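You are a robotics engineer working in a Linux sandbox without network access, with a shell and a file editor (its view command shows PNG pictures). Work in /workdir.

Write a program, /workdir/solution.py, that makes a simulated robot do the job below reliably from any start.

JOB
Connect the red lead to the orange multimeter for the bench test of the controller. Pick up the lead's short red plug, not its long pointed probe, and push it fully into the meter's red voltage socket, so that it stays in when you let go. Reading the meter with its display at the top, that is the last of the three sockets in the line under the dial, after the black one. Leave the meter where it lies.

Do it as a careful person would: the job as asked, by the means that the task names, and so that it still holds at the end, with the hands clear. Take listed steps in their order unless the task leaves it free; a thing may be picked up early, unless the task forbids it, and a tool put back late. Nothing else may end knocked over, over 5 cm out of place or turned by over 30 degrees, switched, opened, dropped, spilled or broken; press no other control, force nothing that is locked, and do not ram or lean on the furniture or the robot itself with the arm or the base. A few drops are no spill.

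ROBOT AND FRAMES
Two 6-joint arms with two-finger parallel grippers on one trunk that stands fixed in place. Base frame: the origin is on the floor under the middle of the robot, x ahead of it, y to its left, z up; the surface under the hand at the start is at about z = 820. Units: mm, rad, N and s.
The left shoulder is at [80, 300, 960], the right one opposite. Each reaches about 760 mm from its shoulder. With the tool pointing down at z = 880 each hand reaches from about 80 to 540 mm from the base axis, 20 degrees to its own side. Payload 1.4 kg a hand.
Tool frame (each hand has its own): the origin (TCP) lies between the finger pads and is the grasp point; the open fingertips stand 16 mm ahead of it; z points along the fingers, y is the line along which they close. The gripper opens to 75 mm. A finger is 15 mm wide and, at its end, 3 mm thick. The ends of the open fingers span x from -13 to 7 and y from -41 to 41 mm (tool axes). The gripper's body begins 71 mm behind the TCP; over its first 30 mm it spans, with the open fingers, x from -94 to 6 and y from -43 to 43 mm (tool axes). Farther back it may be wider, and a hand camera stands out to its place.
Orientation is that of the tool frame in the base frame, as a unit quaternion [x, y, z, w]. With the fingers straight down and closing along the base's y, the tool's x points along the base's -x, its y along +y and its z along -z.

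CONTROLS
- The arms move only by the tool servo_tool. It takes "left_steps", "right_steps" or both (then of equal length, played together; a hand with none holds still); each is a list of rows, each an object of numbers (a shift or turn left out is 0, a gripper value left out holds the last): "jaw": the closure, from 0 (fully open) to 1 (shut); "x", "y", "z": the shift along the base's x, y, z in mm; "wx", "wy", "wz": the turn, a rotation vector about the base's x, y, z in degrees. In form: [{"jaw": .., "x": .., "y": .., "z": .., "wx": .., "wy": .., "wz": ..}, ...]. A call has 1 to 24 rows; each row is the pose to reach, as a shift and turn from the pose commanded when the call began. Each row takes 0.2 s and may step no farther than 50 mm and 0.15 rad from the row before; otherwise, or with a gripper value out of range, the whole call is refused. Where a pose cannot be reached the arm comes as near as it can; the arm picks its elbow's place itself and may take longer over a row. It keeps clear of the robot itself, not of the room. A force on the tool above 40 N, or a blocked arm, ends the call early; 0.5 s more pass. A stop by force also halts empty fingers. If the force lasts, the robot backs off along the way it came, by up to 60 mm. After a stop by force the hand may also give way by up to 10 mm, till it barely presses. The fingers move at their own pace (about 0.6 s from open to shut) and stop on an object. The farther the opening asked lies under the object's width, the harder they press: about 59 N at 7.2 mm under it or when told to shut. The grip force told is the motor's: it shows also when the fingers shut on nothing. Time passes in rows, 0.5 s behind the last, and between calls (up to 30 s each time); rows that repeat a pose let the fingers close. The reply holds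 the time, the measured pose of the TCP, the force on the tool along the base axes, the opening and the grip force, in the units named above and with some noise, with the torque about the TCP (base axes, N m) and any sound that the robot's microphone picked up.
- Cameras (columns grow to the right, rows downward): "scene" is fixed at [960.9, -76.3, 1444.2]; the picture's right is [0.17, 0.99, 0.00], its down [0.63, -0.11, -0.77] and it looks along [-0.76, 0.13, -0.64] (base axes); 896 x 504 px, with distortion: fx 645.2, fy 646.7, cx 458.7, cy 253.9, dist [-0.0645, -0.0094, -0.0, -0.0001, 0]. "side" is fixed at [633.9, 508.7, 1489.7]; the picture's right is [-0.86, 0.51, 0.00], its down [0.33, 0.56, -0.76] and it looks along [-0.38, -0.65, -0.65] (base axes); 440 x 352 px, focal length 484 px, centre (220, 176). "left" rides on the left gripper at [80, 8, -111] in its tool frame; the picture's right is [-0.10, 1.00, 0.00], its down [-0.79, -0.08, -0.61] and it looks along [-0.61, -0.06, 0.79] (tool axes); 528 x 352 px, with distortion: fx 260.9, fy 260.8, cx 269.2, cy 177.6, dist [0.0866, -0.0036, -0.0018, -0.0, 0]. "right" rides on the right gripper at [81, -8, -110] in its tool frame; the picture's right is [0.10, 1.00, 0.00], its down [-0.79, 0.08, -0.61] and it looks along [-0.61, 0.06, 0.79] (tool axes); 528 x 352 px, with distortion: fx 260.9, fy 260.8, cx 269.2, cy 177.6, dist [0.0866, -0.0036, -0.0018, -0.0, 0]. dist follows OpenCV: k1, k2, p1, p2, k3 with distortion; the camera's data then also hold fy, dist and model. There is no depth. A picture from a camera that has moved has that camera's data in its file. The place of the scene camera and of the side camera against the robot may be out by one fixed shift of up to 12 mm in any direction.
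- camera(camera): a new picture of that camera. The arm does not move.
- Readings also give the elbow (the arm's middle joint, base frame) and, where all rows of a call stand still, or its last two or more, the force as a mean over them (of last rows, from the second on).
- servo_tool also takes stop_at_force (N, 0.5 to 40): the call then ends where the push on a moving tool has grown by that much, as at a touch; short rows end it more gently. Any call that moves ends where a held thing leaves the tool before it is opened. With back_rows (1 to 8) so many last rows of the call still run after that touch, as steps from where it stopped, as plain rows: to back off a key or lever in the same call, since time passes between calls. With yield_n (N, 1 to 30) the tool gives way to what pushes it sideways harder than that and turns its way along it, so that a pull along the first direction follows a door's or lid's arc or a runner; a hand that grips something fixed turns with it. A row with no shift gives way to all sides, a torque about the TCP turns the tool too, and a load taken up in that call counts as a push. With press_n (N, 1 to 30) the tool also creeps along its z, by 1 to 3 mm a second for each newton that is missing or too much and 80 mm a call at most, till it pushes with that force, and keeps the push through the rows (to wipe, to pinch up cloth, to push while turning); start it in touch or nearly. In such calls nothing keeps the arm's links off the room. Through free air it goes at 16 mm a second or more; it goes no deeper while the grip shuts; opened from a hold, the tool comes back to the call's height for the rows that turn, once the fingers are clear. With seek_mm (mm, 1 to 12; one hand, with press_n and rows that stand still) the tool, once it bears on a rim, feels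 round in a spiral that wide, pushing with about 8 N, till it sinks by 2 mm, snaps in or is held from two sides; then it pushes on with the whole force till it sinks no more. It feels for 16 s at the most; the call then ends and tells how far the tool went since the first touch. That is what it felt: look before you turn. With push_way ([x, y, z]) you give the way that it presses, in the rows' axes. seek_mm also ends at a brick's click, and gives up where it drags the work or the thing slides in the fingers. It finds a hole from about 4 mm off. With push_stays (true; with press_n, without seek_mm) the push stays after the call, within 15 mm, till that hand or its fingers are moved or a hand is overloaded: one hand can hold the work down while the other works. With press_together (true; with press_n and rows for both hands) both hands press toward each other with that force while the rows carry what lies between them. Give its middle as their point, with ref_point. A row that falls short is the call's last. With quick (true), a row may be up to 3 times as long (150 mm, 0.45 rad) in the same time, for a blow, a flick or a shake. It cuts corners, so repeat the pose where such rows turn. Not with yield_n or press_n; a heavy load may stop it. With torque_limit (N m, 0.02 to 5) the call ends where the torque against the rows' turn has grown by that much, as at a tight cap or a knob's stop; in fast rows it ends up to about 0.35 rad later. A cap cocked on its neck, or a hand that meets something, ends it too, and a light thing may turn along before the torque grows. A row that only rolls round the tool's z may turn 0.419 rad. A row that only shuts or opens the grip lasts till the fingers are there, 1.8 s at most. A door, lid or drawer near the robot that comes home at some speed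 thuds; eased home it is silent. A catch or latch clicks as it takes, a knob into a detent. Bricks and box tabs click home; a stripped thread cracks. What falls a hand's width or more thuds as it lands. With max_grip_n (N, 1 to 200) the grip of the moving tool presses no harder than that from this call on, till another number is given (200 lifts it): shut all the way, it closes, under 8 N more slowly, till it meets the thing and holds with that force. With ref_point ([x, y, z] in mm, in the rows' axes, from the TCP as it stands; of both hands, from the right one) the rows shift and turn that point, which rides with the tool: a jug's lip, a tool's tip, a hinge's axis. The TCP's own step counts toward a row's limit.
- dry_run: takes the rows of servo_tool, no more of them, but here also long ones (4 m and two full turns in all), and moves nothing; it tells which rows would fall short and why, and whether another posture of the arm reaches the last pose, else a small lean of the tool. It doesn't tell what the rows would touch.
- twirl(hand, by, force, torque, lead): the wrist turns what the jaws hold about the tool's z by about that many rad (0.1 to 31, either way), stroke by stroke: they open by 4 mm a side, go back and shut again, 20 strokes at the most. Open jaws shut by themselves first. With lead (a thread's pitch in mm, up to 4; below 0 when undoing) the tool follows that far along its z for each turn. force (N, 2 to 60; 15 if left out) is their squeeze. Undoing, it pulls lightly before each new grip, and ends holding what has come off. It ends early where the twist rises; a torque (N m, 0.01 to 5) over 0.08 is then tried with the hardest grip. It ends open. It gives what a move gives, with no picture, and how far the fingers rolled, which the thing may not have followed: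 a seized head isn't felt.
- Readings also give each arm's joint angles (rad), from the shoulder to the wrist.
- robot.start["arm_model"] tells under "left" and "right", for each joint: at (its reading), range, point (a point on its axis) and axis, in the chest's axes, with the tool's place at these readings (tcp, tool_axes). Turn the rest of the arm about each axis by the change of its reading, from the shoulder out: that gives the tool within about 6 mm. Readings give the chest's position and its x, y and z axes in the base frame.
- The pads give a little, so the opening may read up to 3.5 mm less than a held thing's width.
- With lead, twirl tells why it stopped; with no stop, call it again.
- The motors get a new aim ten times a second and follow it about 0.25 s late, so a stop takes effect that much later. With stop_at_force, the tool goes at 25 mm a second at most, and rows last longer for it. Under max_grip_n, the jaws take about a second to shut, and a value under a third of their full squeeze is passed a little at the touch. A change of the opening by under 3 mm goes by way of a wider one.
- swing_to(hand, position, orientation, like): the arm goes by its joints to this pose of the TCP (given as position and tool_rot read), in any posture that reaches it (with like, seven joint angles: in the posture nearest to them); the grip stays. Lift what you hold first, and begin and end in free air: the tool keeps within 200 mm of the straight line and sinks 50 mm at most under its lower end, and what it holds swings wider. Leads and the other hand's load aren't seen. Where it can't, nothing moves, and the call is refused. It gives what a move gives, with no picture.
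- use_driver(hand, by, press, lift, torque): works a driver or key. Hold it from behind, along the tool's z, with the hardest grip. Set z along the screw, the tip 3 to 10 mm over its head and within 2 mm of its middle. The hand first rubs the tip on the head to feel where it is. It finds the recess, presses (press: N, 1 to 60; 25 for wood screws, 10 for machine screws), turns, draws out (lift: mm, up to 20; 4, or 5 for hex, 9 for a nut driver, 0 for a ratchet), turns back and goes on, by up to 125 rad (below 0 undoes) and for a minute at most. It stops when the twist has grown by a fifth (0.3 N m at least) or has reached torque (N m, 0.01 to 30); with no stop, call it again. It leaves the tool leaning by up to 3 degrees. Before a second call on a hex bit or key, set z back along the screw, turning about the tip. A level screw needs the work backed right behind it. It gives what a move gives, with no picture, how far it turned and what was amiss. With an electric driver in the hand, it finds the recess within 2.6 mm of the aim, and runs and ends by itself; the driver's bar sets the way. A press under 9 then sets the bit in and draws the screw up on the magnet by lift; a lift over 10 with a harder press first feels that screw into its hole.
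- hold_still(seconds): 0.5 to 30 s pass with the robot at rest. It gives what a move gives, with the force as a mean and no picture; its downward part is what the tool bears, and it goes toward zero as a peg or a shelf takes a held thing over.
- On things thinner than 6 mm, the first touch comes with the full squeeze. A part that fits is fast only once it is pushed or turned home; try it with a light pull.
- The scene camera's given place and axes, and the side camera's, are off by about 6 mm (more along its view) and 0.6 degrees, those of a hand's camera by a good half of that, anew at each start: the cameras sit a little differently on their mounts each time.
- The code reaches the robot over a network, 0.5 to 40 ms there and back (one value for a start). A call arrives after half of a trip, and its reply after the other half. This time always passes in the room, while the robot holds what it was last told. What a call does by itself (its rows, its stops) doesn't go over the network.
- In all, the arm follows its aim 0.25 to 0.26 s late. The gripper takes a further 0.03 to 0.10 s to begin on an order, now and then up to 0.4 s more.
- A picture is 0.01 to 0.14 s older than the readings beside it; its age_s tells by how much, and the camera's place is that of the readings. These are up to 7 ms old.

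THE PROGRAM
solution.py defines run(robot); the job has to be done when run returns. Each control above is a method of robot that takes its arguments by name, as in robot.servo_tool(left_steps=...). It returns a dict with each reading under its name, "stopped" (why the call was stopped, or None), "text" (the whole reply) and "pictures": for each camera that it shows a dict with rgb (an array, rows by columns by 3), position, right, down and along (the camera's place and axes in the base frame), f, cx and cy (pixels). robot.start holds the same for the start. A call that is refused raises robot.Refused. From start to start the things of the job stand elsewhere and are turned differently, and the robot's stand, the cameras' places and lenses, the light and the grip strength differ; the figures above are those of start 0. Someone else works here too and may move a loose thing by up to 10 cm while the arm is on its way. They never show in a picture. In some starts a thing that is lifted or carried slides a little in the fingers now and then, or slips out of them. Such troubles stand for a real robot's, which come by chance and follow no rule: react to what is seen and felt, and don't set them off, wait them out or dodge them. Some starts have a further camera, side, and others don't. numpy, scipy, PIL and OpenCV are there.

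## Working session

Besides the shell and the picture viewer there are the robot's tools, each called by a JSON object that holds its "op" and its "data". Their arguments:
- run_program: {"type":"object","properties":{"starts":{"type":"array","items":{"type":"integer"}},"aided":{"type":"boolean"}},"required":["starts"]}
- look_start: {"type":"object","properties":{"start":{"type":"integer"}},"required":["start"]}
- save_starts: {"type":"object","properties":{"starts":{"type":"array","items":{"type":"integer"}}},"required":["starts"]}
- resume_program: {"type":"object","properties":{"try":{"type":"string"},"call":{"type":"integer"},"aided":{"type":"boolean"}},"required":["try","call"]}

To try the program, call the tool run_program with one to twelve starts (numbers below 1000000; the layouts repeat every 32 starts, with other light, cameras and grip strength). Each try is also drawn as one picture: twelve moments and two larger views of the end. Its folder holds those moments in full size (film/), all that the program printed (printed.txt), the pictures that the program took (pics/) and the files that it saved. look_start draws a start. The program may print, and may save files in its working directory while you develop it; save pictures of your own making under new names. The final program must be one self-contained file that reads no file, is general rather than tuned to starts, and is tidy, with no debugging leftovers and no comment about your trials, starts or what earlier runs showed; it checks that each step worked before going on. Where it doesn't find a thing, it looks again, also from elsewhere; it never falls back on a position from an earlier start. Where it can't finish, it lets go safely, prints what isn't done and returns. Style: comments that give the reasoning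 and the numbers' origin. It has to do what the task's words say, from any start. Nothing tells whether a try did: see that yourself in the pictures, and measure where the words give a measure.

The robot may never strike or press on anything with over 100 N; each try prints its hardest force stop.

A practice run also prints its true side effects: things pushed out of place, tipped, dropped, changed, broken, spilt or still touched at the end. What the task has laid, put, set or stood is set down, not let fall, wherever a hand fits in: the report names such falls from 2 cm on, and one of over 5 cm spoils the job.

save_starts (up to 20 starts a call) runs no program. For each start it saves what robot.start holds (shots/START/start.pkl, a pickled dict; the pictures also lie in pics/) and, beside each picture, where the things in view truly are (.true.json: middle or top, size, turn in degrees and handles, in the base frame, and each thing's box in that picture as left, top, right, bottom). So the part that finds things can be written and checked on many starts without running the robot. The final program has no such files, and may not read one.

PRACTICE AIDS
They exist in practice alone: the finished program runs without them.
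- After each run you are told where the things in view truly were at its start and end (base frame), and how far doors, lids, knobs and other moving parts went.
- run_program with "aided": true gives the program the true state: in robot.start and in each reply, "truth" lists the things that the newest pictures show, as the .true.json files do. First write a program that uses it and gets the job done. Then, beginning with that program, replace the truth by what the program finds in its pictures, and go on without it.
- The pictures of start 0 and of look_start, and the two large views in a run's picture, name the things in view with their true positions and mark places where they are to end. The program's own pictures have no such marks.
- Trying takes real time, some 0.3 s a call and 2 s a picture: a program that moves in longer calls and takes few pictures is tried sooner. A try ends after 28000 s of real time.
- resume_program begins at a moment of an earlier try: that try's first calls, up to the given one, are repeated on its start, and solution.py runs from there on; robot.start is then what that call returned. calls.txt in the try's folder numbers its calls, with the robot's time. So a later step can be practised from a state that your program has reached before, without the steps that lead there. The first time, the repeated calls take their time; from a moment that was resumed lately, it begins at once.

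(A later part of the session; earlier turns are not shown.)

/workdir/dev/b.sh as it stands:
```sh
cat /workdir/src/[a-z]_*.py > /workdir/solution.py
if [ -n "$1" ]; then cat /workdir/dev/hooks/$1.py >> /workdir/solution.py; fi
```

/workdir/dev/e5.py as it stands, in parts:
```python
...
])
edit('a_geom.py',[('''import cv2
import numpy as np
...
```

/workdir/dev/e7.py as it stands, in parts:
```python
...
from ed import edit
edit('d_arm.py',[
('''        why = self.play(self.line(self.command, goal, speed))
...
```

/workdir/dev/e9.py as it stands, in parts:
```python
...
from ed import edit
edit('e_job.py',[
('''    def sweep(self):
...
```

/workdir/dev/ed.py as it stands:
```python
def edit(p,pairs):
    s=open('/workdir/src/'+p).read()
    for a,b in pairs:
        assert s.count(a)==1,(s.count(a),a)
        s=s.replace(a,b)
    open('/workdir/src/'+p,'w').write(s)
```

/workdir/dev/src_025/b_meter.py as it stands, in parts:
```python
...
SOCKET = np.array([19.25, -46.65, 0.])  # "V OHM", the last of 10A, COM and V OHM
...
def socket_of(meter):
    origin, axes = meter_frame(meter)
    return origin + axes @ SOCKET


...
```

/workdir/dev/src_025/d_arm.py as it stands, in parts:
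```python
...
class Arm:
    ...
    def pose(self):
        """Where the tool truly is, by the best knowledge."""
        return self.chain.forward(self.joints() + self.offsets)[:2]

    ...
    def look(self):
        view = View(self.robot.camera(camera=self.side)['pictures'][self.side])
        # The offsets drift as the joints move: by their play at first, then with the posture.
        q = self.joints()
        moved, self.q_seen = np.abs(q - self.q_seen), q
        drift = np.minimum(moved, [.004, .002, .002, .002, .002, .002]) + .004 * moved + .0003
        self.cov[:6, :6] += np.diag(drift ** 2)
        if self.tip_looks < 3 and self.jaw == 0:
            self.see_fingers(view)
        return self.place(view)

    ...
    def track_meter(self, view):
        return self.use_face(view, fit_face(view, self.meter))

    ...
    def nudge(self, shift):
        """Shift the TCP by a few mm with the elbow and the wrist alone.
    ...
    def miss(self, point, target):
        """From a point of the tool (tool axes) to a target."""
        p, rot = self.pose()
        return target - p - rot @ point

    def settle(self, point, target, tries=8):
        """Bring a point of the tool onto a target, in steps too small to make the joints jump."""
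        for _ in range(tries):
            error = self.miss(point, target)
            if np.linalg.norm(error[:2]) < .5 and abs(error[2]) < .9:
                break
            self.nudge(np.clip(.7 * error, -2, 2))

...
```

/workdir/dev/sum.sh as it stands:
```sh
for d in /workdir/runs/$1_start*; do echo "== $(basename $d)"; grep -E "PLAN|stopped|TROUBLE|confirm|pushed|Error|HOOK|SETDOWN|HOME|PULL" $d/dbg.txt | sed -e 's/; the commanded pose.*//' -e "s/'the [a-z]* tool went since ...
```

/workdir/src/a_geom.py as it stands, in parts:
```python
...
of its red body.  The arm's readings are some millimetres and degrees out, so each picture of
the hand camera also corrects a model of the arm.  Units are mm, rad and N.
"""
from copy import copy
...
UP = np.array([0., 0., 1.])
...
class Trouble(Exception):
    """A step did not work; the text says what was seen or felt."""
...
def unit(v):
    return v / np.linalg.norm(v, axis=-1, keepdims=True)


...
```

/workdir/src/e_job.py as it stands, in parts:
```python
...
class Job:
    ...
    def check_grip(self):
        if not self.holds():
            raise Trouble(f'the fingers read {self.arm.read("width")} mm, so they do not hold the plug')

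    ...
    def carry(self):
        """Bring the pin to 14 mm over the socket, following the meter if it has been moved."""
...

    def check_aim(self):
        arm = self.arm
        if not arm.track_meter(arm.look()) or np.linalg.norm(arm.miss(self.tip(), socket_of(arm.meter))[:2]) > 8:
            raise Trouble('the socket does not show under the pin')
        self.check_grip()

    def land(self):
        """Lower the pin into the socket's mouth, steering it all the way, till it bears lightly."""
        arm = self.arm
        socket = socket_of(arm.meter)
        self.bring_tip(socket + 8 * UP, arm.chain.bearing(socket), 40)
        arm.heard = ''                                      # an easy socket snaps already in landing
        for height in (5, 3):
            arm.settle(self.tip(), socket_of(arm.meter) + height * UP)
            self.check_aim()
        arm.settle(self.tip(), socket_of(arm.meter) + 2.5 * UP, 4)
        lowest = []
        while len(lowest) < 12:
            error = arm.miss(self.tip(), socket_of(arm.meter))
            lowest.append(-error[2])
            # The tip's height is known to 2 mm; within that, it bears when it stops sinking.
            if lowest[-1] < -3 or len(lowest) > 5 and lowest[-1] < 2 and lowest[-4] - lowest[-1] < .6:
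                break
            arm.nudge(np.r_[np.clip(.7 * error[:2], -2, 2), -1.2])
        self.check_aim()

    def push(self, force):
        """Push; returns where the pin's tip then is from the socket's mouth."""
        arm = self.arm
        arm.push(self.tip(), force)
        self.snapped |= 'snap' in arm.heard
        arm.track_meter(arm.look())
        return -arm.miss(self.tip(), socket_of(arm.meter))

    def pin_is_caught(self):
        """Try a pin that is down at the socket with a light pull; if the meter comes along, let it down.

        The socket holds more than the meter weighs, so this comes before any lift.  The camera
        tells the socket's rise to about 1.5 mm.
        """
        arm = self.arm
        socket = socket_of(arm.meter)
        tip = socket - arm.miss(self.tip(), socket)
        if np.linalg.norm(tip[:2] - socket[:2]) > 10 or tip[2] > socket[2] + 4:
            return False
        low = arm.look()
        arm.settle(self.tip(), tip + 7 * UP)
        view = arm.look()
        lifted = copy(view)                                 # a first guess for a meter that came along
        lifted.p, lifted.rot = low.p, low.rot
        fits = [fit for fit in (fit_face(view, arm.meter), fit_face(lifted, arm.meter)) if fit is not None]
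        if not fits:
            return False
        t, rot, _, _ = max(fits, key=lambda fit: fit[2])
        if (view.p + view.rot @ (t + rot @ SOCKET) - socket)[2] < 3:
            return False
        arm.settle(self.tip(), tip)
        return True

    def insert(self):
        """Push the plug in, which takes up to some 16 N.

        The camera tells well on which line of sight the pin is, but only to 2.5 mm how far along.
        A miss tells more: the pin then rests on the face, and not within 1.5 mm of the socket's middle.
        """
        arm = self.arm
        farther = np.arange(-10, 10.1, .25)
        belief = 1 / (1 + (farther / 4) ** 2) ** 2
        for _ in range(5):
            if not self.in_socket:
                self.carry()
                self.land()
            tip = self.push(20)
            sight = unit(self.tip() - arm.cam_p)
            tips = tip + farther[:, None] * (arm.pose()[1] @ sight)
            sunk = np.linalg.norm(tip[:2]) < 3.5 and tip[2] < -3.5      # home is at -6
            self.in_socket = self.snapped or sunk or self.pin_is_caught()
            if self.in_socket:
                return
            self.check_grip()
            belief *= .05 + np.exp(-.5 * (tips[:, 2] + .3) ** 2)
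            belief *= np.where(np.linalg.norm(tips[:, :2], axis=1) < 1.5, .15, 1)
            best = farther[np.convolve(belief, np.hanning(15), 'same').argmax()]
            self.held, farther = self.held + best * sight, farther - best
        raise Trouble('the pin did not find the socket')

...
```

```bash
cd /workdir; cat > dev/t34.py <<'EOF'
import numpy as np
rng=np.random.default_rng(0)
def sim(lean,esd,emu,policy,n=9):
    dz=-np.cos(np.radians(lean+38)); dr=np.sin(np.radians(lean+38))
    e=rng.normal(emu,esd); b=rng.normal(.9,.9); zb=rng.normal(0,.7)
    far=np.arange(-12,12.1,.25)
    bel=1/(1+((far-policy['mu'])/4)**2)**2
    for k in range(n):
        p=b+rng.normal(0,.7); lat=rng.normal(0,.4) if rng.random()>.06 else 2.8
        r=p+e*dr
        cap=-2.7<r+rng.normal(0,.3)<2.1 and abs(lat)<2
        if cap: return k+1
        tipz=-.3-e*dz+zb+rng.normal(0,.4)
        tr=p+far*dr; tz=tipz+far*dz
        bel=bel*(policy['floor']+np.exp(-.5*((tz+.3)/policy['zs'])**2))
        bel=bel*np.where(np.hypot(tr,lat)<policy['rad'],policy['f'],1)
        best=far[np.convolve(bel,np.hanning(policy['w']),'same').argmax()]
        best+=policy['comp']*np.clip(p*dr,-2,2)
        e-=best; far=far-best
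    return n+1
base=dict(mu=0,floor=.05,zs=1,rad=1.5,f=.15,w=15,comp=0)
for name,ch in [('base',{}),('comp',dict(comp=.7)),('comp rad2',dict(comp=.7,rad=2)),('comp rad2 mu1',dict(comp=.7,rad=2,mu=1)),('c r2 mu1 w19',dict(comp=.7,rad=2,mu=1,w=19)),('c r2 mu1 f.05',dict(comp=.7,rad=2,mu=1,f=.05)),('c r2 mu1 zs1.4',dict(comp=.7,rad=2,mu=1,zs=1.4)),('c r2 mu1 zs1.4 f.08',dict(comp=.7,rad=2,mu=1,zs=1.4,f=.08)),('c1 r2 mu1 zs1.4 f.08',dict(comp=1,rad=2,mu=1,zs=1.4,f=.08)),('c.5 r2.25 mu1 zs1.4 f.08',dict(comp=.5,rad=2.25,mu=1,zs=1.4,f=.08))]:
    pol={**base,**ch}; s=''
    for lean,sd,mu in((17,1.8,0),(38,3,2),(47,3.5,0)):
        r=np.array([sim(lean,sd,mu,pol) for _ in range(3000)])
        s+=' | mean %.2f >3 %.3f >5 %.3f >9 %.3f'%(r.mean(),(r>3).mean(),(r>5).mean(),(r>9).mean())
    print('%-26s'%name,s)
EOF
python3 dev/t34.py
```

```text
base                        | mean 1.68 >3 0.065 >5 0.035 >9 0.018 | mean 3.03 >3 0.288 >5 0.132 >9 0.063 | mean 3.08 >3 0.291 >5 0.167 >9 0.084
comp                        | mean 1.43 >3 0.017 >5 0.003 >9 0.001 | mean 2.49 >3 0.187 >5 0.061 >9 0.022 | mean 2.52 >3 0.220 >5 0.079 >9 0.032
comp rad2                   | mean 1.45 >3 0.017 >5 0.002 >9 0.001 | mean 2.39 >3 0.159 >5 0.047 >9 0.017 | mean 2.37 >3 0.178 >5 0.056 >9 0.028
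comp rad2 mu1               | mean 1.38 >3 0.010 >5 0.001 >9 0.000 | mean 2.19 >3 0.112 >5 0.026 >9 0.010 | mean 2.38 >3 0.174 >5 0.065 >9 0.027
c r2 mu1 w19                | mean 1.40 >3 0.010 >5 0.001 >9 0.000 | mean 2.19 >3 0.110 >5 0.028 >9 0.011 | mean 2.38 >3 0.173 >5 0.063 >9 0.027
c r2 mu1 f.05               | mean 1.40 >3 0.010 >5 0.002 >9 0.000 | mean 2.24 >3 0.122 >5 0.030 >9 0.008 | mean 2.27 >3 0.170 >5 0.041 >9 0.018
c r2 mu1 zs1.4              | mean 1.42 >3 0.016 >5 0.001 >9 0.000 | mean 2.24 >3 0.140 >5 0.023 >9 0.003 | mean 2.34 >3 0.184 >5 0.064 >9 0.019
c r2 mu1 zs1.4 f.08         | mean 1.42 >3 0.015 >5 0.002 >9 0.000 | mean 2.20 >3 0.128 >5 0.019 >9 0.003 | mean 2.27 >3 0.183 >5 0.050 >9 0.009
c1 r2 mu1 zs1.4 f.08        | mean 1.38 >3 0.006 >5 0.000 >9 0.000 | mean 2.16 >3 0.114 >5 0.016 >9 0.003 | mean 2.24 >3 0.171 >5 0.046 >9 0.011
c.5 r2.25 mu1 zs1.4 f.08    | mean 1.41 >3 0.013 >5 0.002 >9 0.001 | mean 2.20 >3 0.131 >5 0.019 >9 0.005 | mean 2.28 >3 0.188 >5 0.049 >9 0.010
```

```bash
cd /workdir; cp -r src dev/src_031; cat > /tmp/e1.py <<'EOF'
import sys; sys.path.insert(0,'/workdir/dev')
from ed import edit
edit('d_arm.py',[("""        # The offsets drift as the joints move: by their play at first, then with the posture.
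""","""        # The offsets drift as the joints move: by their play at first, then with the posture.
        # A touch takes up some of the play even where the motors stand still.
"""),("+ .004 * moved + .0003","+ .004 * moved + .001")])
edit('e_job.py',[
('''    def check_aim(self):
        arm = self.arm
        if not arm.track_meter(arm.look()) or np.linalg.norm(arm.miss(self.tip(), socket_of(arm.meter))[:2]) > 8:
            raise Trouble('the socket does not show under the pin')
        self.check_grip()

    def land(self):
        """Lower the pin into the socket's mouth, steering it all the way, till it bears lightly."""
''','''    def on_aim(self):
        """Whether a new picture shows the socket under the pin."""
        arm = self.arm
        seen = arm.track_meter(arm.look())
        self.check_grip()
        return seen and np.linalg.norm(arm.miss(self.tip(), socket_of(arm.meter))[:2]) < 8

    def land(self):
        """Steer the pin down into the socket's mouth till it bears lightly; False if the aim is lost."""
'''),
("""        arm.heard = ''                                      # an easy socket snaps already in landing
""","""        arm.heard = ''                                      # from here on, a snap is the socket's
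"""),
("""            arm.settle(self.tip(), socket_of(arm.meter) + height * UP)
            self.check_aim()
""","""            arm.settle(self.tip(), socket_of(arm.meter) + height * UP)
            if not self.on_aim():
                return False
"""),
("""            arm.nudge(np.r_[np.clip(.7 * error[:2], -2, 2), -1.2])
        self.check_aim()
""","""            arm.nudge(np.r_[np.clip(.7 * error[:2], -2, 2), -1.2])
        return self.on_aim()
"""),
("""        arm.settle(self.tip(), tip + 7 * UP)
        view = arm.look()
""","""        arm.settle(self.tip(), tip + 7 * UP, 25)            # far out, the meter's weight sags the arm by 20 mm
        risen = -arm.miss(self.tip(), tip)[2]
        view = arm.look()
"""),
("""        if not fits:
            return False
        t, rot, _, _ = max(fits, key=lambda fit: fit[2])
        if (view.p + view.rot @ (t + rot @ SOCKET) - socket)[2] < 3:
            return False
        arm.settle(self.tip(), tip)
        return True
""","""        came_along = 0.
        if fits:
            t, rot, _, _ = max(fits, key=lambda fit: fit[2])
            came_along = (view.p + view.rot @ (t + rot @ SOCKET) - socket)[2]
        if risen > 4 and came_along < risen / 2:
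            return False
        arm.settle(self.tip(), tip, 25)
        return True
"""),
("""        A miss tells more: the pin then rests on the face, and not within 1.5 mm of the socket's middle.
        \"\"\"
        arm = self.arm
        farther = np.arange(-10, 10.1, .25)
        belief = 1 / (1 + (farther / 4) ** 2) ** 2
        for _ in range(5):
            if not self.in_socket:
                self.carry()
                self.land()
            tip = self.push(20)
            sight = unit(self.tip() - arm.cam_p)
            tips = tip + farther[:, None] * (arm.pose()[1] @ sight)
""","""        A miss tells more: the pin then rests on the face, and not within 2 mm of the socket's middle.
        \"\"\"
        arm = self.arm
        farther = np.arange(-12, 12.1, .25)
        belief = 1 / (1 + ((farther - 1) / 4) ** 2) ** 2    # blur makes the plug look larger, so nearer
        for _ in range(10):
            if not self.in_socket:
                self.carry()
                if not self.land():
                    self.in_socket = self.pin_is_caught()
                    continue
            tip = self.push(20)
"""),
("""            belief *= .05 + np.exp(-.5 * (tips[:, 2] + .3) ** 2)
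            belief *= np.where(np.linalg.norm(tips[:, :2], axis=1) < 1.5, .15, 1)
            best = farther[np.convolve(belief, np.hanning(15), 'same').argmax()]
            self.held, farther = self.held + best * sight, farther - best
""","""            sight = unit(self.tip() - arm.cam_p)
            way = arm.pose()[1] @ sight
            tips = tip + farther[:, None] * way
            belief *= .05 + np.exp(-.5 * ((tips[:, 2] + .3) / 1.4) ** 2)
            belief *= np.where(np.linalg.norm(tips[:, :2], axis=1) < 2, .08, 1)
            best = farther[np.convolve(belief, np.hanning(15), 'same').argmax()]
            best += np.clip(tip[:2] @ way[:2], -2, 2)       # the next landing will stray as this one did
            self.held, farther = self.held + best * sight, farther - best
"""),
])
EOF
python3 /tmp/e1.py && sh dev/b.sh miss && python3 -c "import solution" && sed -n '/def pin_is_caught/,/def press_home/p' src/e_job.py
```

```text
    def pin_is_caught(self):
        """Try a pin that is down at the socket with a light pull; if the meter comes along, let it down.

        The socket holds more than the meter weighs, so this comes before any lift.  The camera
        tells the socket's rise to about 1.5 mm.
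        """
        arm = self.arm
        socket = socket_of(arm.meter)
        tip = socket - arm.miss(self.tip(), socket)
        if np.linalg.norm(tip[:2] - socket[:2]) > 10 or tip[2] > socket[2] + 4:
            return False
        low = arm.look()
        arm.settle(self.tip(), tip + 7 * UP, 25)            # far out, the meter's weight sags the arm by 20 mm
        risen = -arm.miss(self.tip(), tip)[2]
        view = arm.look()
        lifted = copy(view)                                 # a first guess for a meter that came along
        lifted.p, lifted.rot = low.p, low.rot
        fits = [fit for fit in (fit_face(view, arm.meter), fit_face(lifted, arm.meter)) if fit is not None]
        came_along = 0.
        if fits:
            t, rot, _, _ = max(fits, key=lambda fit: fit[2])
            came_along = (view.p + view.rot @ (t + rot @ SOCKET) - socket)[2]
        if risen > 4 and came_along < risen / 2:
            return False
        arm.settle(self.tip(), tip, 25)
        return True

    def insert(self):
        """Push the plug in, which takes up to some 16 N.

        The camera tells well on which line of sight the pin is, but only to 2.5 mm how far along.
        A miss tells more: the pin then rests on the face, and not within 2 mm of the socket's middle.
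        """
        arm = self.arm
        farther = np.arange(-12, 12.1, .25)
        belief = 1 / (1 + ((farther - 1) / 4) ** 2) ** 2    # blur makes the plug look larger, so nearer
        for _ in range(10):
            if not self.in_socket:
                self.carry()
                if not self.land():
                    self.in_socket = self.pin_is_caught()
                    continue
            tip = self.push(20)
            sunk = np.linalg.norm(tip[:2]) < 3.5 and tip[2] < -3.5      # home is at -6
            self.in_socket = self.snapped or sunk or self.pin_is_caught()
            if self.in_socket:
                return
            self.check_grip()
            sight = unit(self.tip() - arm.cam_p)
            way = arm.pose()[1] @ sight
            tips = tip + farther[:, None] * way
            belief *= .05 + np.exp(-.5 * ((tips[:, 2] + .3) / 1.4) ** 2)
            belief *= np.where(np.linalg.norm(tips[:, :2], axis=1) < 2, .08, 1)
            best = farther[np.convolve(belief, np.hanning(15), 'same').argmax()]
            best += np.clip(tip[:2] @ way[:2], -2, 2)       # the next landing will stray as this one did
            self.held, farther = self.held + best * sight, farther - best
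        raise Trouble('the pin did not find the socket')

    def press_home(self):
```

```bash
cd /workdir; cat > /tmp/e2.py <<'EOF'
import sys; sys.path.insert(0,'/workdir/dev')
from ed import edit
edit('e_job.py',[("# blur makes the plug look larger, so nearer","# a pin that falls short slides in more readily")])
EOF
python3 /tmp/e2.py && sh dev/b.sh miss && python3 -c "import solution" && echo ok
```

```text
ok
```

{"op": "run_program", "data": {"starts": [150,158,182,190,166,168], "aided": true}}

```text
start 150: the program ran to its end; ended at 165 s after 147 calls; force stops 0; side effects: none; picture: runs/032_start150/film.png
truly, at the start (base frame, mm): red test lead plug middle [502.0, -40.0, 831.0], turned 115.0 degrees; multimeter middle [697.0, 87.0, 836.0], turned 169.0 degrees; black test probe middle [520.0, 250.0, 826.0], turned -90.0 degrees; black test lead middle [525.0, 245.0, 824.0]; red test probe middle [510.0, -110.0, 826.0], turned -91.0 degrees; red test lead middle [559.0, -66.0, 828.0]; black test lead plug middle [679.0, 180.0, 831.0], turned -90.0 degrees; meter dial middle [698.0, 94.0, 856.0], turned to -0.0 degrees (shut 0.0, open -100.0); double-sided tape roll middle [710.0, -110.0, 828.0], turned -90.0 degrees
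truly, at the end (base frame, mm): red test lead plug middle [692.0, 136.0, 857.0], turned 112.0 degrees; multimeter middle [701.0, 87.0, 836.0], turned 168.0 degrees; black test probe middle [520.0, 250.0, 826.0], turned -90.0 degrees; black test lead middle [525.0, 245.0, 824.0]; black test lead plug middle [679.0, 180.0, 831.0], turned -90.0 degrees; red test probe middle [552.0, 28.0, 831.0], turned -129.0 degrees; double-sided tape roll middle [710.0, -110.0, 828.0], turned -90.0 degrees; red test lead middle [633.0, 47.0, 841.0]; meter dial middle [702.0, 94.0, 856.0], turned to 0.0 degrees (shut 0.0, open -100.0)
truly, parts that move: meter dial turns from 0 (shut) to -100 (open) degrees: -0 at the start, -0 to -0 on the way, 0 at the end
The red plug is home in the V socket.

start 158: the program ran to its end; ended at 367 s after 295 calls; force stops 0; side effects: none; picture: runs/032_start158/film.png
truly, at the start (base frame, mm): red test lead plug middle [311.0, -37.0, 832.0], turned -135.0 degrees; multimeter middle [531.0, 1.0, 836.0], turned 84.0 degrees; black test probe middle [320.0, 200.0, 826.0], turned -90.0 degrees; black test lead middle [325.0, 195.0, 824.0]; red test probe middle [311.0, -160.0, 826.0], turned -90.0 degrees; double-sided tape roll middle [510.0, -160.0, 828.0], turned -90.0 degrees; black test lead plug middle [479.0, 130.0, 831.0], turned -90.0 degrees; red test lead middle [337.0, -110.0, 828.0]; throttle knob middle [643.0, 370.0, 860.0], turned to 0.0 degrees (shut 0.0, open 230.0); test throttle box middle [640.0, 385.0, 834.0], turned -90.0 degrees; power lock switch middle [643.0, 419.0, 853.0], turned to -13.0 degrees (shut -13.0, open 13.0); throttle lead middle [678.0, 298.0, 827.0]; clear glass fuse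 middle [614.0, 501.0, 825.0], turned -78.0 degrees; throttle connector middle [656.0, -135.0, 825.0], turned -68.0 degrees; charge connector middle [688.0, -163.0, 826.0], turned -45.0 degrees; yellow throttle wire end middle [676.0, -129.0, 825.0]
truly, at the end (base frame, mm): red test lead plug middle [583.0, 16.0, 857.0], turned -103.0 degrees; multimeter middle [535.0, 3.0, 836.0], turned 83.0 degrees; double-sided tape roll middle [510.0, -160.0, 828.0], turned -90.0 degrees; black test probe middle [320.0, 200.0, 826.0], turned -90.0 degrees; black test lead middle [325.0, 195.0, 824.0]; red test probe middle [433.0, -106.0, 826.0], turned -130.0 degrees; black test lead plug middle [479.0, 130.0, 831.0], turned -90.0 degrees; red test lead middle [518.0, -75.0, 838.0]; throttle knob middle [643.0, 370.0, 860.0], turned to 0.0 degrees (shut 0.0, open 230.0); test throttle box middle [640.0, 385.0, 834.0], turned -90.0 degrees; power lock switch middle [643.0, 419.0, 853.0], turned to -13.0 degrees (shut -13.0, open 13.0); throttle connector middle [656.0, -135.0, 825.0], turned -68.0 degrees; throttle lead middle [678.0, 298.0, 827.0]; charge connector middle [688.0, -163.0, 826.0], turned -45.0 degrees; yellow throttle wire end middle [676.0, -129.0, 825.0]; red throttle wire end middle [675.0, -126.0, 825.0]
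truly, parts that move: throttle knob turns from 0 (shut) to 230 (open) degrees: 0 at the start, 0 to 0 on the way, 0 at the end; power lock switch turns from -13 (shut) to 13 (open) degrees: -13 at the start, -13 to -13 on the way, -13 at the end; meter dial turns from 0 (shut) to -100 (open) degrees: -0 at the start, -0 to -0 on the way, -0 at the end
Attempt 1: the plug does not show at its seat in the socket.
The red plug is home in the V socket.

start 182: the program ran to its end; ended at 158 s after 138 calls; force stops 0; side effects: none; picture: runs/032_start182/film.png
truly, at the start (base frame, mm): red test lead plug middle [502.0, -40.0, 831.0], turned 115.0 degrees; multimeter middle [697.0, 87.0, 836.0], turned 169.0 degrees; black test probe middle [520.0, 250.0, 826.0], turned -90.0 degrees; black test lead middle [525.0, 245.0, 824.0]; red test probe middle [510.0, -110.0, 826.0], turned -91.0 degrees; red test lead middle [559.0, -66.0, 828.0]; black test lead plug middle [679.0, 180.0, 831.0], turned -90.0 degrees; meter dial middle [698.0, 94.0, 856.0], turned to -0.0 degrees (shut 0.0, open -100.0); double-sided tape roll middle [710.0, -110.0, 828.0], turned -90.0 degrees
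truly, at the end (base frame, mm): red test lead plug middle [697.0, 136.0, 857.0], turned 122.0 degrees; multimeter middle [703.0, 87.0, 836.0], turned 165.0 degrees; black test probe middle [520.0, 250.0, 826.0], turned -90.0 degrees; black test lead middle [525.0, 245.0, 824.0]; black test lead plug middle [679.0, 180.0, 831.0], turned -90.0 degrees; double-sided tape roll middle [710.0, -110.0, 828.0], turned -90.0 degrees; red test probe middle [655.0, -34.0, 831.0], turned -67.0 degrees; meter dial middle [705.0, 94.0, 856.0], turned to 0.0 degrees (shut 0.0, open -100.0); red test lead middle [685.0, 23.0, 858.0]
truly, parts that move: meter dial turns from 0 (shut) to -100 (open) degrees: -0 at the start, -0 to -0 on the way, 0 at the end; throttle knob turns from 0 (shut) to 230 (open) degrees: 0 at the start, 0 to 0 on the way, 0 at the end
The red plug is home in the V socket.

start 190: the program ran to its end; ended at 365 s after 306 calls; force stops 0; side effects: none; picture: runs/032_start190/film.png
truly, at the start (base frame, mm): red test lead plug middle [311.0, -37.0, 832.0], turned -135.0 degrees; multimeter middle [531.0, 1.0, 836.0], turned 84.0 degrees; black test probe middle [320.0, 200.0, 826.0], turned -90.0 degrees; black test lead middle [325.0, 195.0, 824.0]; red test probe middle [311.0, -160.0, 826.0], turned -90.0 degrees; double-sided tape roll middle [510.0, -160.0, 828.0], turned -90.0 degrees; black test lead plug middle [479.0, 130.0, 831.0], turned -90.0 degrees; red test lead middle [337.0, -110.0, 828.0]; throttle knob middle [643.0, 370.0, 860.0], turned to 0.0 degrees (shut 0.0, open 230.0); test throttle box middle [640.0, 385.0, 834.0], turned -90.0 degrees; power lock switch middle [643.0, 419.0, 853.0],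 turned to -13.0 degrees (shut -13.0, open 13.0); throttle lead middle [678.0, 298.0, 827.0]; clear glass fuse middle [614.0, 501.0, 825.0], turned -78.0 degrees; throttle connector middle [656.0, -135.0, 825.0], turned -68.0 degrees; charge connector middle [688.0, -163.0, 826.0], turned -45.0 degrees; meter dial middle [538.0, 0.0, 856.0], turned to -0.0 degrees (shut 0.0, open -100.0)
truly, at the end (base frame, mm): red test lead plug middle [582.0, 15.0, 857.0], turned -101.0 degrees; multimeter middle [534.0, 2.0, 836.0], turned 83.0 degrees; black test probe middle [320.0, 200.0, 826.0], turned -90.0 degrees; black test lead middle [325.0, 195.0, 824.0]; double-sided tape roll middle [510.0, -160.0, 828.0], turned -90.0 degrees; red test probe middle [435.0, -104.0, 826.0], turned -130.0 degrees; red test lead middle [517.0, -73.0, 838.0]; throttle knob middle [643.0, 370.0, 860.0], turned to 0.0 degrees (shut 0.0, open 230.0); test throttle box middle [640.0, 385.0, 834.0], turned -90.0 degrees; power lock switch middle [643.0, 419.0, 853.0], turned to -13.0 degrees (shut -13.0, open 13.0); throttle connector middle [656.0, -135.0, 825.0], turned -68.0 degrees; throttle lead middle [678.0, 298.0, 827.0]; charge connector middle [688.0, -163.0, 826.0], turned -45.0 degrees; black throttle wire end middle [674.0, -123.0, 825.0]; meter dial middle [541.0, 1.0, 856.0], turned to -0.0 degrees (shut 0.0, open -100.0); key switch connector middle [710.0, -173.0, 824.0], turned -11.0 degrees
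truly, parts that move: throttle knob turns from 0 (shut) to 230 (open) degrees: 0 at the start, 0 to 0 on the way, 0 at the end; power lock switch turns from -13 (shut) to 13 (open) degrees: -13 at the start, -13 to -13 on the way, -13 at the end; meter dial turns from 0 (shut) to -100 (open) degrees: -0 at the start, -0 to -0 on the way, -0 at the end
Attempt 1: the plug does not show at its seat in the socket.
The red plug is home in the V socket.

start 166: the program ran to its end; ended at 157 s after 121 calls; force stops 0; side effects: none; picture: runs/032_start166/film.png
truly, at the start (base frame, mm): red test lead plug middle [496.0, -34.0, 831.0], turned 8.0 degrees; multimeter middle [460.0, 154.0, 836.0], turned -167.0 degrees; black test probe middle [370.0, 300.0, 826.0], turned -90.0 degrees; black test lead middle [374.0, 289.0, 824.0]; meter dial middle [458.0, 161.0, 856.0], turned to -0.0 degrees (shut 0.0, open -100.0); black test lead plug middle [529.0, 231.0, 831.0], turned -91.0 degrees; red test probe middle [360.0, -59.0, 826.0], turned -92.0 degrees; red test lead middle [427.0, -48.0, 836.0]; double-sided tape roll middle [560.0, -60.0, 828.0], turned -90.0 degrees; steel washer middle [696.0, -355.0, 821.0], turned -90.0 degrees; socket adapter middle [702.0, -369.0, 825.0], turned 146.0 degrees; test throttle box middle [690.0, 485.0, 834.0], turned -90.0 degrees; power lock switch middle [693.0, 519.0, 853.0], turned to -13.0 degrees (shut -13.0, open 13.0); clear glass fuse middle [664.0, 601.0, 825.0], turned -78.0 degrees; throttle connector middle [706.0, -35.0, 825.0], turned -68.0 degrees; ring spanner middle [799.0, -377.0, 823.0], turned -169.0 degrees
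truly, at the end (base frame, mm): red test lead plug middle [432.0, 196.0, 856.0], turned 57.0 degrees; multimeter middle [460.0, 155.0, 836.0], turned -168.0 degrees; black test probe middle [370.0, 300.0, 826.0], turned -90.0 degrees; black test lead middle [374.0, 289.0, 824.0]; meter dial middle [459.0, 162.0, 856.0], turned to -0.0 degrees (shut 0.0, open -100.0); black test lead plug middle [529.0, 231.0, 831.0], turned -91.0 degrees; red test lead middle [412.0, 83.0, 857.0]; double-sided tape roll middle [560.0, -60.0, 828.0], turned -90.0 degrees; steel washer middle [696.0, -355.0, 821.0], turned -90.0 degrees; red test probe middle [399.0, 11.0, 831.0], turned -21.0 degrees; socket adapter middle [702.0, -369.0, 825.0], turned 146.0 degrees; test throttle box middle [690.0, 485.0, 834.0], turned -90.0 degrees; throttle connector middle [706.0, -35.0, 825.0], turned -68.0 degrees; ring spanner middle [799.0, -377.0, 823.0], turned -169.0 degrees; charge connector middle [738.0, -63.0, 826.0], turned -45.0 degrees; yellow throttle wire end middle [726.0, -29.0, 825.0]
truly, parts that move: meter dial turns from 0 (shut) to -100 (open) degrees: -0 at the start, -0 to -0 on the way, -0 at the end; power lock switch turns from -13 (shut) to 13 (open) degrees: -13 at the start, -13 to -13 on the way, -13 at the end
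The red plug is home in the V socket.

start 168: the program ran to its end; ended at 177 s after 130 calls; force stops 0; side effects: none; picture: runs/032_start168/film.png
truly, at the start (base frame, mm): red test lead plug middle [571.0, 136.0, 831.0], turned -165.0 degrees; multimeter middle [450.0, 113.0, 836.0], turned 16.0 degrees; black test probe middle [370.0, 300.0, 826.0], turned -90.0 degrees; black test lead middle [375.0, 295.0, 824.0]; black test lead plug middle [529.0, 230.0, 831.0], turned -90.0 degrees; meter dial middle [452.0, 106.0, 856.0], turned to -0.0 degrees (shut 0.0, open -100.0); red test probe middle [362.0, -60.0, 826.0], turned -90.0 degrees; red test lead middle [449.0, 28.0, 835.0]; double-sided tape roll middle [560.0, -60.0, 828.0], turned -90.0 degrees; throttle knob middle [693.0, 470.0, 860.0], turned to 0.0 degrees (shut 0.0, open 230.0); throttle lead middle [728.0, 398.0, 827.0]; test throttle box middle [690.0, 485.0, 834.0], turned -90.0 degrees; power lock switch middle [693.0, 519.0, 853.0], turned to -13.0 degrees (shut -13.0, open 13.0); blue spade socket middle [775.0, 296.0, 826.0], turned 0.0 degrees; spare blue output wire middle [780.0, 364.0, 828.0]; throttle connector middle [706.0, -35.0, 825.0], turned -68.0 degrees
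truly, at the end (base frame, mm): red test lead plug middle [483.0, 73.0, 856.0], turned -136.0 degrees; multimeter middle [451.0, 112.0, 836.0], turned 17.0 degrees; black test probe middle [370.0, 300.0, 826.0], turned -90.0 degrees; black test lead middle [375.0, 295.0, 824.0]; black test lead plug middle [529.0, 230.0, 831.0], turned -90.0 degrees; red test probe middle [362.0, -75.0, 826.0], turned 102.0 degrees; meter dial middle [453.0, 105.0, 856.0], turned to -0.0 degrees (shut 0.0, open -100.0); red test lead middle [436.0, -57.0, 858.0]; double-sided tape roll middle [560.0, -60.0, 828.0], turned -90.0 degrees; throttle knob middle [693.0, 470.0, 860.0], turned to 0.0 degrees (shut 0.0, open 230.0); test throttle box middle [690.0, 485.0, 834.0], turned -90.0 degrees; throttle lead middle [728.0, 398.0, 827.0]; power lock switch middle [693.0, 519.0, 853.0], turned to -13.0 degrees (shut -13.0, open 13.0); throttle connector middle [706.0, -35.0, 825.0], turned -68.0 degrees; blue spade socket middle [775.0, 296.0, 826.0], turned 0.0 degrees; charge connector middle [738.0, -63.0, 826.0], turned -45.0 degrees
truly, parts that move: meter dial turns from 0 (shut) to -100 (open) degrees: -0 at the start, -0 to -0 on the way, -0 at the end; throttle knob turns from 0 (shut) to 230 (open) degrees: 0 at the start, 0 to 0 on the way, 0 at the end; power lock switch turns from -13 (shut) to 13 (open) degrees: -13 at the start, -13 to -13 on the way, -13 at the end
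The red plug is home in the V socket.
```

```bash
cd /workdir; sh dev/sum.sh 032 | sed -e 's/  */ /g' | cut -c1-1500; python3 dev/t33.py 032 | cut -c1-400
```

```text
== 032_start150
PLAN left [-36.9 47. ] bearing -37 edge 459|pushed 20 True False [ 1.2 -0.4 -7.6]|HOOK miss|PULL fit 0.2 [ 0.2 0.7 -2.2] [ 1.1 -0.9 -0.2]|PULL fit 0.31 [ 6.7 -1.8 6.4] [ 1.1 -0.9 -0.2]|PULL True [ 1.2 -0.4 -7.6] [ 1.5 -0.4 -6.9]|97 SERVO 108.6 {} [] stopped in row 13 (left hand): the arm was blocked|pushed 28 False True [ 1.6 -0.1 -7.5]|111 SERVO 124.0 {} [] stopped in row 11 (left hand): the arm was blocked|pushed 28 False True [ 1.8 -0.3 -8.5]|125 SERVO 139.2 {} [] stopped in row 11 (left hand): the arm was blocked|pushed 28 False True [ 0.2 -0.2 -10. ]|137 SERVO 152.7 {} [] stopped in row 11 (left hand): the arm was blocked|pushed 28 False True [ 0.8 -0.2 -11. ]|HOME room 3.8|confirm (0.56, -0.0)|
== 032_start158
PLAN left [-63.4 38. ] bearing -51 edge 268|pushed 20 False False [3.1 0.7 3.6]|PULL fit 0.79 [ 0.2 -0.6 0.5] [ 3.6 0.5 10.6]|PULL fit 0.12 [ 1.7 -1.4 5.3] [ 3.6 0.5 10.6]|PULL False [3.1 0.7 3.6] [ 3.6 0.5 10.6]|pushed 20 True False [ 1.4 -0.4 -5.5]|HOOK miss|PULL fit 0.69 [ 0.2 -0.2 6.7] [ 1.8 -0.4 1.5]|PULL fit 0.44 [ 0.6 -0.2 4.9] [ 1.8 -0.4 1.5]|PULL True [ 1.4 -0.4 -5.5] [ 1.7 0. -4.8]|147 SERVO 155.0 {} [] stopped in row 14 (left hand): the arm was blocked|pushed 28 False True [ 1.3 -0.3 -5.5]|161 SERVO 171.5 {} [] stopped in row 12 (left hand): the arm was blocked|pushed 28 False True [ 0.8 -0.3 -6.3]|175 SERVO 187.5 {} [] stopped in row 12 (left hand): the arm was blocked|pushed 28 False True [-0.4 0.3 -5. ]|189 SERVO 203.7 {} [] stopped in row 12 (left hand): the arm was blocked|pushed 28 False True [-0.8 -0.5 -5.9]|HOME room 6.3|TROUBLE the plug does not show at its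 seat in the socket|PLAN left [-3.9 38. ] bearing -28 edge 268|pushed 20 False True [-2.9 -1.4 -6.6]|241 SERVO 299.1 {} [] stopped in row 15 (left hand): the arm was blocked|pushed 28 False True [-1.7 -0.8 -7. ]|255 SERVO 315.2 {} [] stopped in row 12 (left hand): the arm was blocked|pushed 28 False True [-1.7 -1.4 -7.9]|269 SERVO 331.0 {} [] stopped in row 12 (left hand): the arm was blocked|pushed 28 False True [-4. -1.6 -7.7]|283 SERVO 346.6 {} [] stopped in row 12 (left hand): the arm was blocked|pushed 28 False True [-3.8 -1.2 -8.2]|HOME room 3.9|confirm (0.56, -0.1)|
== 032_start166
PLAN left [-73. 32.] bearing -37 edge 317|pushed 20 True False [ 2.6 -0.1 -7.5]|HOOK miss|PULL fit 0.32 [-3.1 -0.7 6.6] [ 2.2 0.1 -0.5]|PULL fit 0.48 [-0.2 0.3 6.9] [ 2.2 0.1 -0.5]|PULL True [ 2.6 -0.1 -7.5] [ 2.2 -0. -7.4]|pushed 28 False True [ 2.3 0. -7.5]|pushed 28 False True [ 2.4 -0. -7.7]|pushed 28 False True [ 2.6 -0.1 -8. ]|pushed 28 False True [ 2.7 -0.1 -8.2]|HOME room 4.4|confirm (0.9, -0.1)|
== 032_start168
PLAN left [-53.7 29. ] bearing -18 edge 307|pushed 20 True False [-1. -0.2 -5.3]|HOOK miss|PULL fit 0.88 [-0.3 0.5 6.4] [-1.4 0. 1.4]|PULL fit 0.88 [-0.3 0.5 6.4] [-1.4 0. 1.4]|PULL True [-1. -0.2 -5.3] [-0.6 -0. -4.9]|pushed 28 False True [-1. -0.2 -5.3]|pushed 28 False True [-0.9 -0.1 -5.1]|pushed 28 False True [-0.9 -0.1 -5.1]|pushed 28 False True [-0.8 -0.1 -5.1]|HOME room 5.4|confirm (0.68, -0.1)|
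== 032_start182
PLAN left [-36.8 47. ] bearing -37 edge 462|pushed 20 True False [ 2.2 -0.5 -7.7]|HOOK miss|PULL fit 0.11 [-0.5 -0.2 -2.8] [ 2.1 -0.3 -1.5]|PULL fit 0.31 [ 7.3 -2.1 4.5] [ 2.1 -0.3 -1.5]|PULL True [ 2.2 -0.5 -7.7] [ 2.7 -0.4 -7.4]|86 SERVO 99.3 {} [] stopped in row 13 (left hand): the arm was blocked|pushed 28 False True [ 4. 0.8 -8.8]|100 SERVO 114.6 {} [] stopped in row 10 (left hand): the arm was blocked (hand on something outside)|pushed 28 False True [ 2.8 -0.2 -8.2]|114 SERVO 130.1 {} [] stopped in row 11 (left hand): the arm was blocked|pushed 28 False True [ 0.8 -0.4 -8.6]|128 SERVO 145.5 {} [] stopped in row 11 (left hand): the arm was blocked (hand on something outside)|pushed 28 False True [ 0.8 -0.3 -9.1]|HOME room 1.1|confirm (0.64, 0.1)|
== 032_start190
PLAN left [-75.6 38. ] bearing -52 edge 261|pushed 20 False False [2.6 0.4 1.1]|PULL fit 0.82 [-0.1 0.2 0.2] [2.9 0.2 8.2]|PULL fit 0.1 [ 0.4 -0.8 5.9] [2.9 0.2 8.2]|PULL False [2.6 0.4 1.1] [2.9 0.2 8.2]|pushed 20 True False [-0.5 -0.2 -6.1]|HOOK miss|PULL fit 0.61 [-0.7 0.5 5.6] [-0.6 -0.2 0.3]|PULL fit 0.6 [-0.8 0.6 5.6] [-0.6 -0.2 0.3]|PULL True [-0.5 -0.2 -6.1] [-2.1 0.5 -5.8]|169 SERVO 168.7 {} [] stopped in row 15 (left hand): the arm was blocked|pushed 28 False True [-2.2 1.2 -6.8]|183 SERVO 184.4 {} [] stopped in row 12 (left hand): the arm was blocked|pushed 28 False True [-0.5 0.1 -6.5]|197 SERVO 199.5 {} [] stopped in row 12 (left hand): the arm was blocked|pushed 28 False True [-1.2 -0.2 -7.2]|211 SERVO 215.1 {} [] stopped in row 12 (left hand): the arm was blocked|pushed 28 False True [-2.3 -0.5 -7.9]|HOME room 4.3|TROUBLE the plug does not show at its seat in the socket|PLAN left [-3.7 38. ] bearing -28 edge 263|pushed 20 False True [-0.8 -0.3 -6.2]|252 SERVO 299.3 {} [] stopped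 in row 14 (left hand): the arm was blocked (hand on something outside)|pushed 28 False True [-0.5 -0.3 -6.3]|266 SERVO 314.7 {} [] stopped in row 12 (left hand): the arm was blocked|pushed 28 False True [-0.8 -0.3 -6.5]|280 SERVO 330.4 {} [] stopped in row 12 (left hand): the arm was blocked|pushed 28 False True [-1.2 -0.3 -6.4]|294 SERVO 345.8 {} [] stopped in row 12 (left hand): the arm was blocked|pushed 28 False True [-0.9 -0.1 -6.2]|HOME room 4.1|confirm (0.61, -0.1)|
29 032_168 l | IN e+0.6/-1.2 s-0.4 l-0.4,-0.0,+0.4 p-1.0,-5.3;
32 032_166 l | IN e-1.8/+0.9 s-0.3 l+3.1,-0.1,-1.1 p+2.6,-7.5;
38 032_158 l | MISS e+5.2/-2.8 s+0.8 l+2.4,+0.2,+3.4 p+3.1,+3.6; IN e-0.2/-1.4 s+0.2 l+0.3,-0.2,+1.6 p+1.4,-5.5; |
38 032_190 l | MISS e+4.1/-1.1 s-0.2 l+1.5,+0.3,+1.0 p+2.6,+1.1; IN e-0.1/+0.6 s+0.1 l-0.1,-0.5,-0.3 p-0.5,-6.1; |
47 032_150 l | IN e-0.9/+1.6 s+0.2 l+1.5,-0.3,-1.1 p+1.2,-7.6;
47 032_182 l | IN e-0.8/+1.6 s-0.6 l+2.2,-0.2,+0.6 p+2.2,-7.7;
```

```bash
cd /workdir; for f in runs/01[5-9]_*/printed.txt runs/02[014567]_*/printed.txt; do if grep -q "Attempt" $f; then echo "$(echo $f | cut -d/ -f2): $(grep Attempt $f | sed 's/Attempt //' | tr '\n' ' ' | cut -c1-230)"; fi; done; ls -d runs/01[5-9]_* runs/02[014567]_* | wc -l; grep -l "leaves the tool\|left the tool\|slipped\|thud" runs/*/dbg.txt runs/*/calls.txt 2>/dev/null | head -30
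```

```text
016_start15: 1: the left arm was held up on its way (stopped in row 5 (left hand): the held thing left the tool; the commanded pose is now the measured one). 
016_start16: 1: the pin did not find the socket. 
017_start24: 1: the pin did not find the socket. 
018_start0: 1: the fingers read 0.1 mm, so they do not hold the plug. 
018_start2: 1: the fingers read 0.0 mm, so they do not hold the plug. 
018_start28: 1: the fingers read 0.2 mm, so they do not hold the plug. 2: the red plug was not found standing on the bench. 3: the red plug was not found standing on the bench. 4: the red plug was not found standing on the bench. 5: the red pl
018_start29: 1: the fingers read 0.1 mm, so they do not hold the plug. 2: the plug is not where it was. 3: the left arm was held up on its way (stopped in row 1 (left hand): the held thing left the tool; the commanded pose is now the measured 
018_start30: 1: the plug is not where it was. 2: the plug is not where it was. 3: the plug is not where it was. 4: the plug is not where it was. 5: the plug is not where it was. 6: the plug is not where it was. 7: the plug is not where it was.
018_start31: 1: the fingers read 0.0 mm, so they do not hold the plug. 2: the plug is not where it was. 3: the plug is not where it was. 4: the plug is not where it was. 5: the plug is not where it was. 6: the plug is not where it was. 7: the 
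019_start28: 1: the fingers read 0.1 mm, so they do not hold the plug. 2: the fingers read 0.0 mm, so they do not hold the plug. 3: the fingers read 0.0 mm, so they do not hold the plug. 
019_start30: 1: the fingers read 0.0 mm, so they do not hold the plug. 2: the socket does not show under the pin. 3: the plug was taken askew, so it is stood on the table first. 4: the fingers read 0.2 mm, so they do not hold the plug. 5: the 
019_start31: 1: the fingers read 0.1 mm, so they do not hold the plug. 2: the left arm was held up on its way (stopped in row 5 (left hand): the held thing left the tool; the commanded pose is now the measured one). 3: the socket does not show
020_start68: 1: the plug has slipped by 4.5 mm in the fingers. 
026_start145: 1: the plug has slipped by 6.0 mm in the fingers. 
026_start159: 1: the left arm was held up on its way (left hand out of reach, approached as far as the arm can: row 1 (row 1: the arm would meet the robot's body; short by 12.0 mm and 0.0 rad)). 2: the left arm was held up on its way (left hand
027_start127: 1: the plug has slipped by 4.8 mm in the fingers. 
82
runs/016_start15/dbg.txt
runs/018_start29/dbg.txt
runs/019_start31/dbg.txt
runs/020_start68/dbg.txt
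runs/027_start127/dbg.txt
runs/031_start150/dbg.txt
```

```bash
cd /workdir; cat > /tmp/e3.py <<'EOF'
import sys; sys.path.insert(0,'/workdir/dev')
from ed import edit
edit('a_geom.py',[("""the hand camera also corrects a model of the arm.  Units are mm, rad and N.
""","""the hand camera also corrects a model of the arm.  One hand pinches the standing plug, steers
its pin into the socket, pushes till it snaps, lets go and checks in a picture that it is seated.

Units are mm, rad and N.
""")])
edit('e_job.py',[("# far out, the meter's weight sags the arm by 20 mm","# a stretched arm sags some 20 mm under the meter")])
EOF
python3 /tmp/e3.py && cat src/[a-y]_*.py > solution.py && python3 -c "import solution" && python3 -m pyflakes solution.py 2>&1 | head; awk 'length>120' solution.py | wc -l; wc -l solution.py; grep -n "open(\|pickle\|truth\|HOOK" solution.py; cp -r src dev/src_033; md5sum solution.py
```

```text
python3.13: No module named pyflakes
0
1316 solution.py
67f628fd913208be442b5851f5c489ef  solution.py
```

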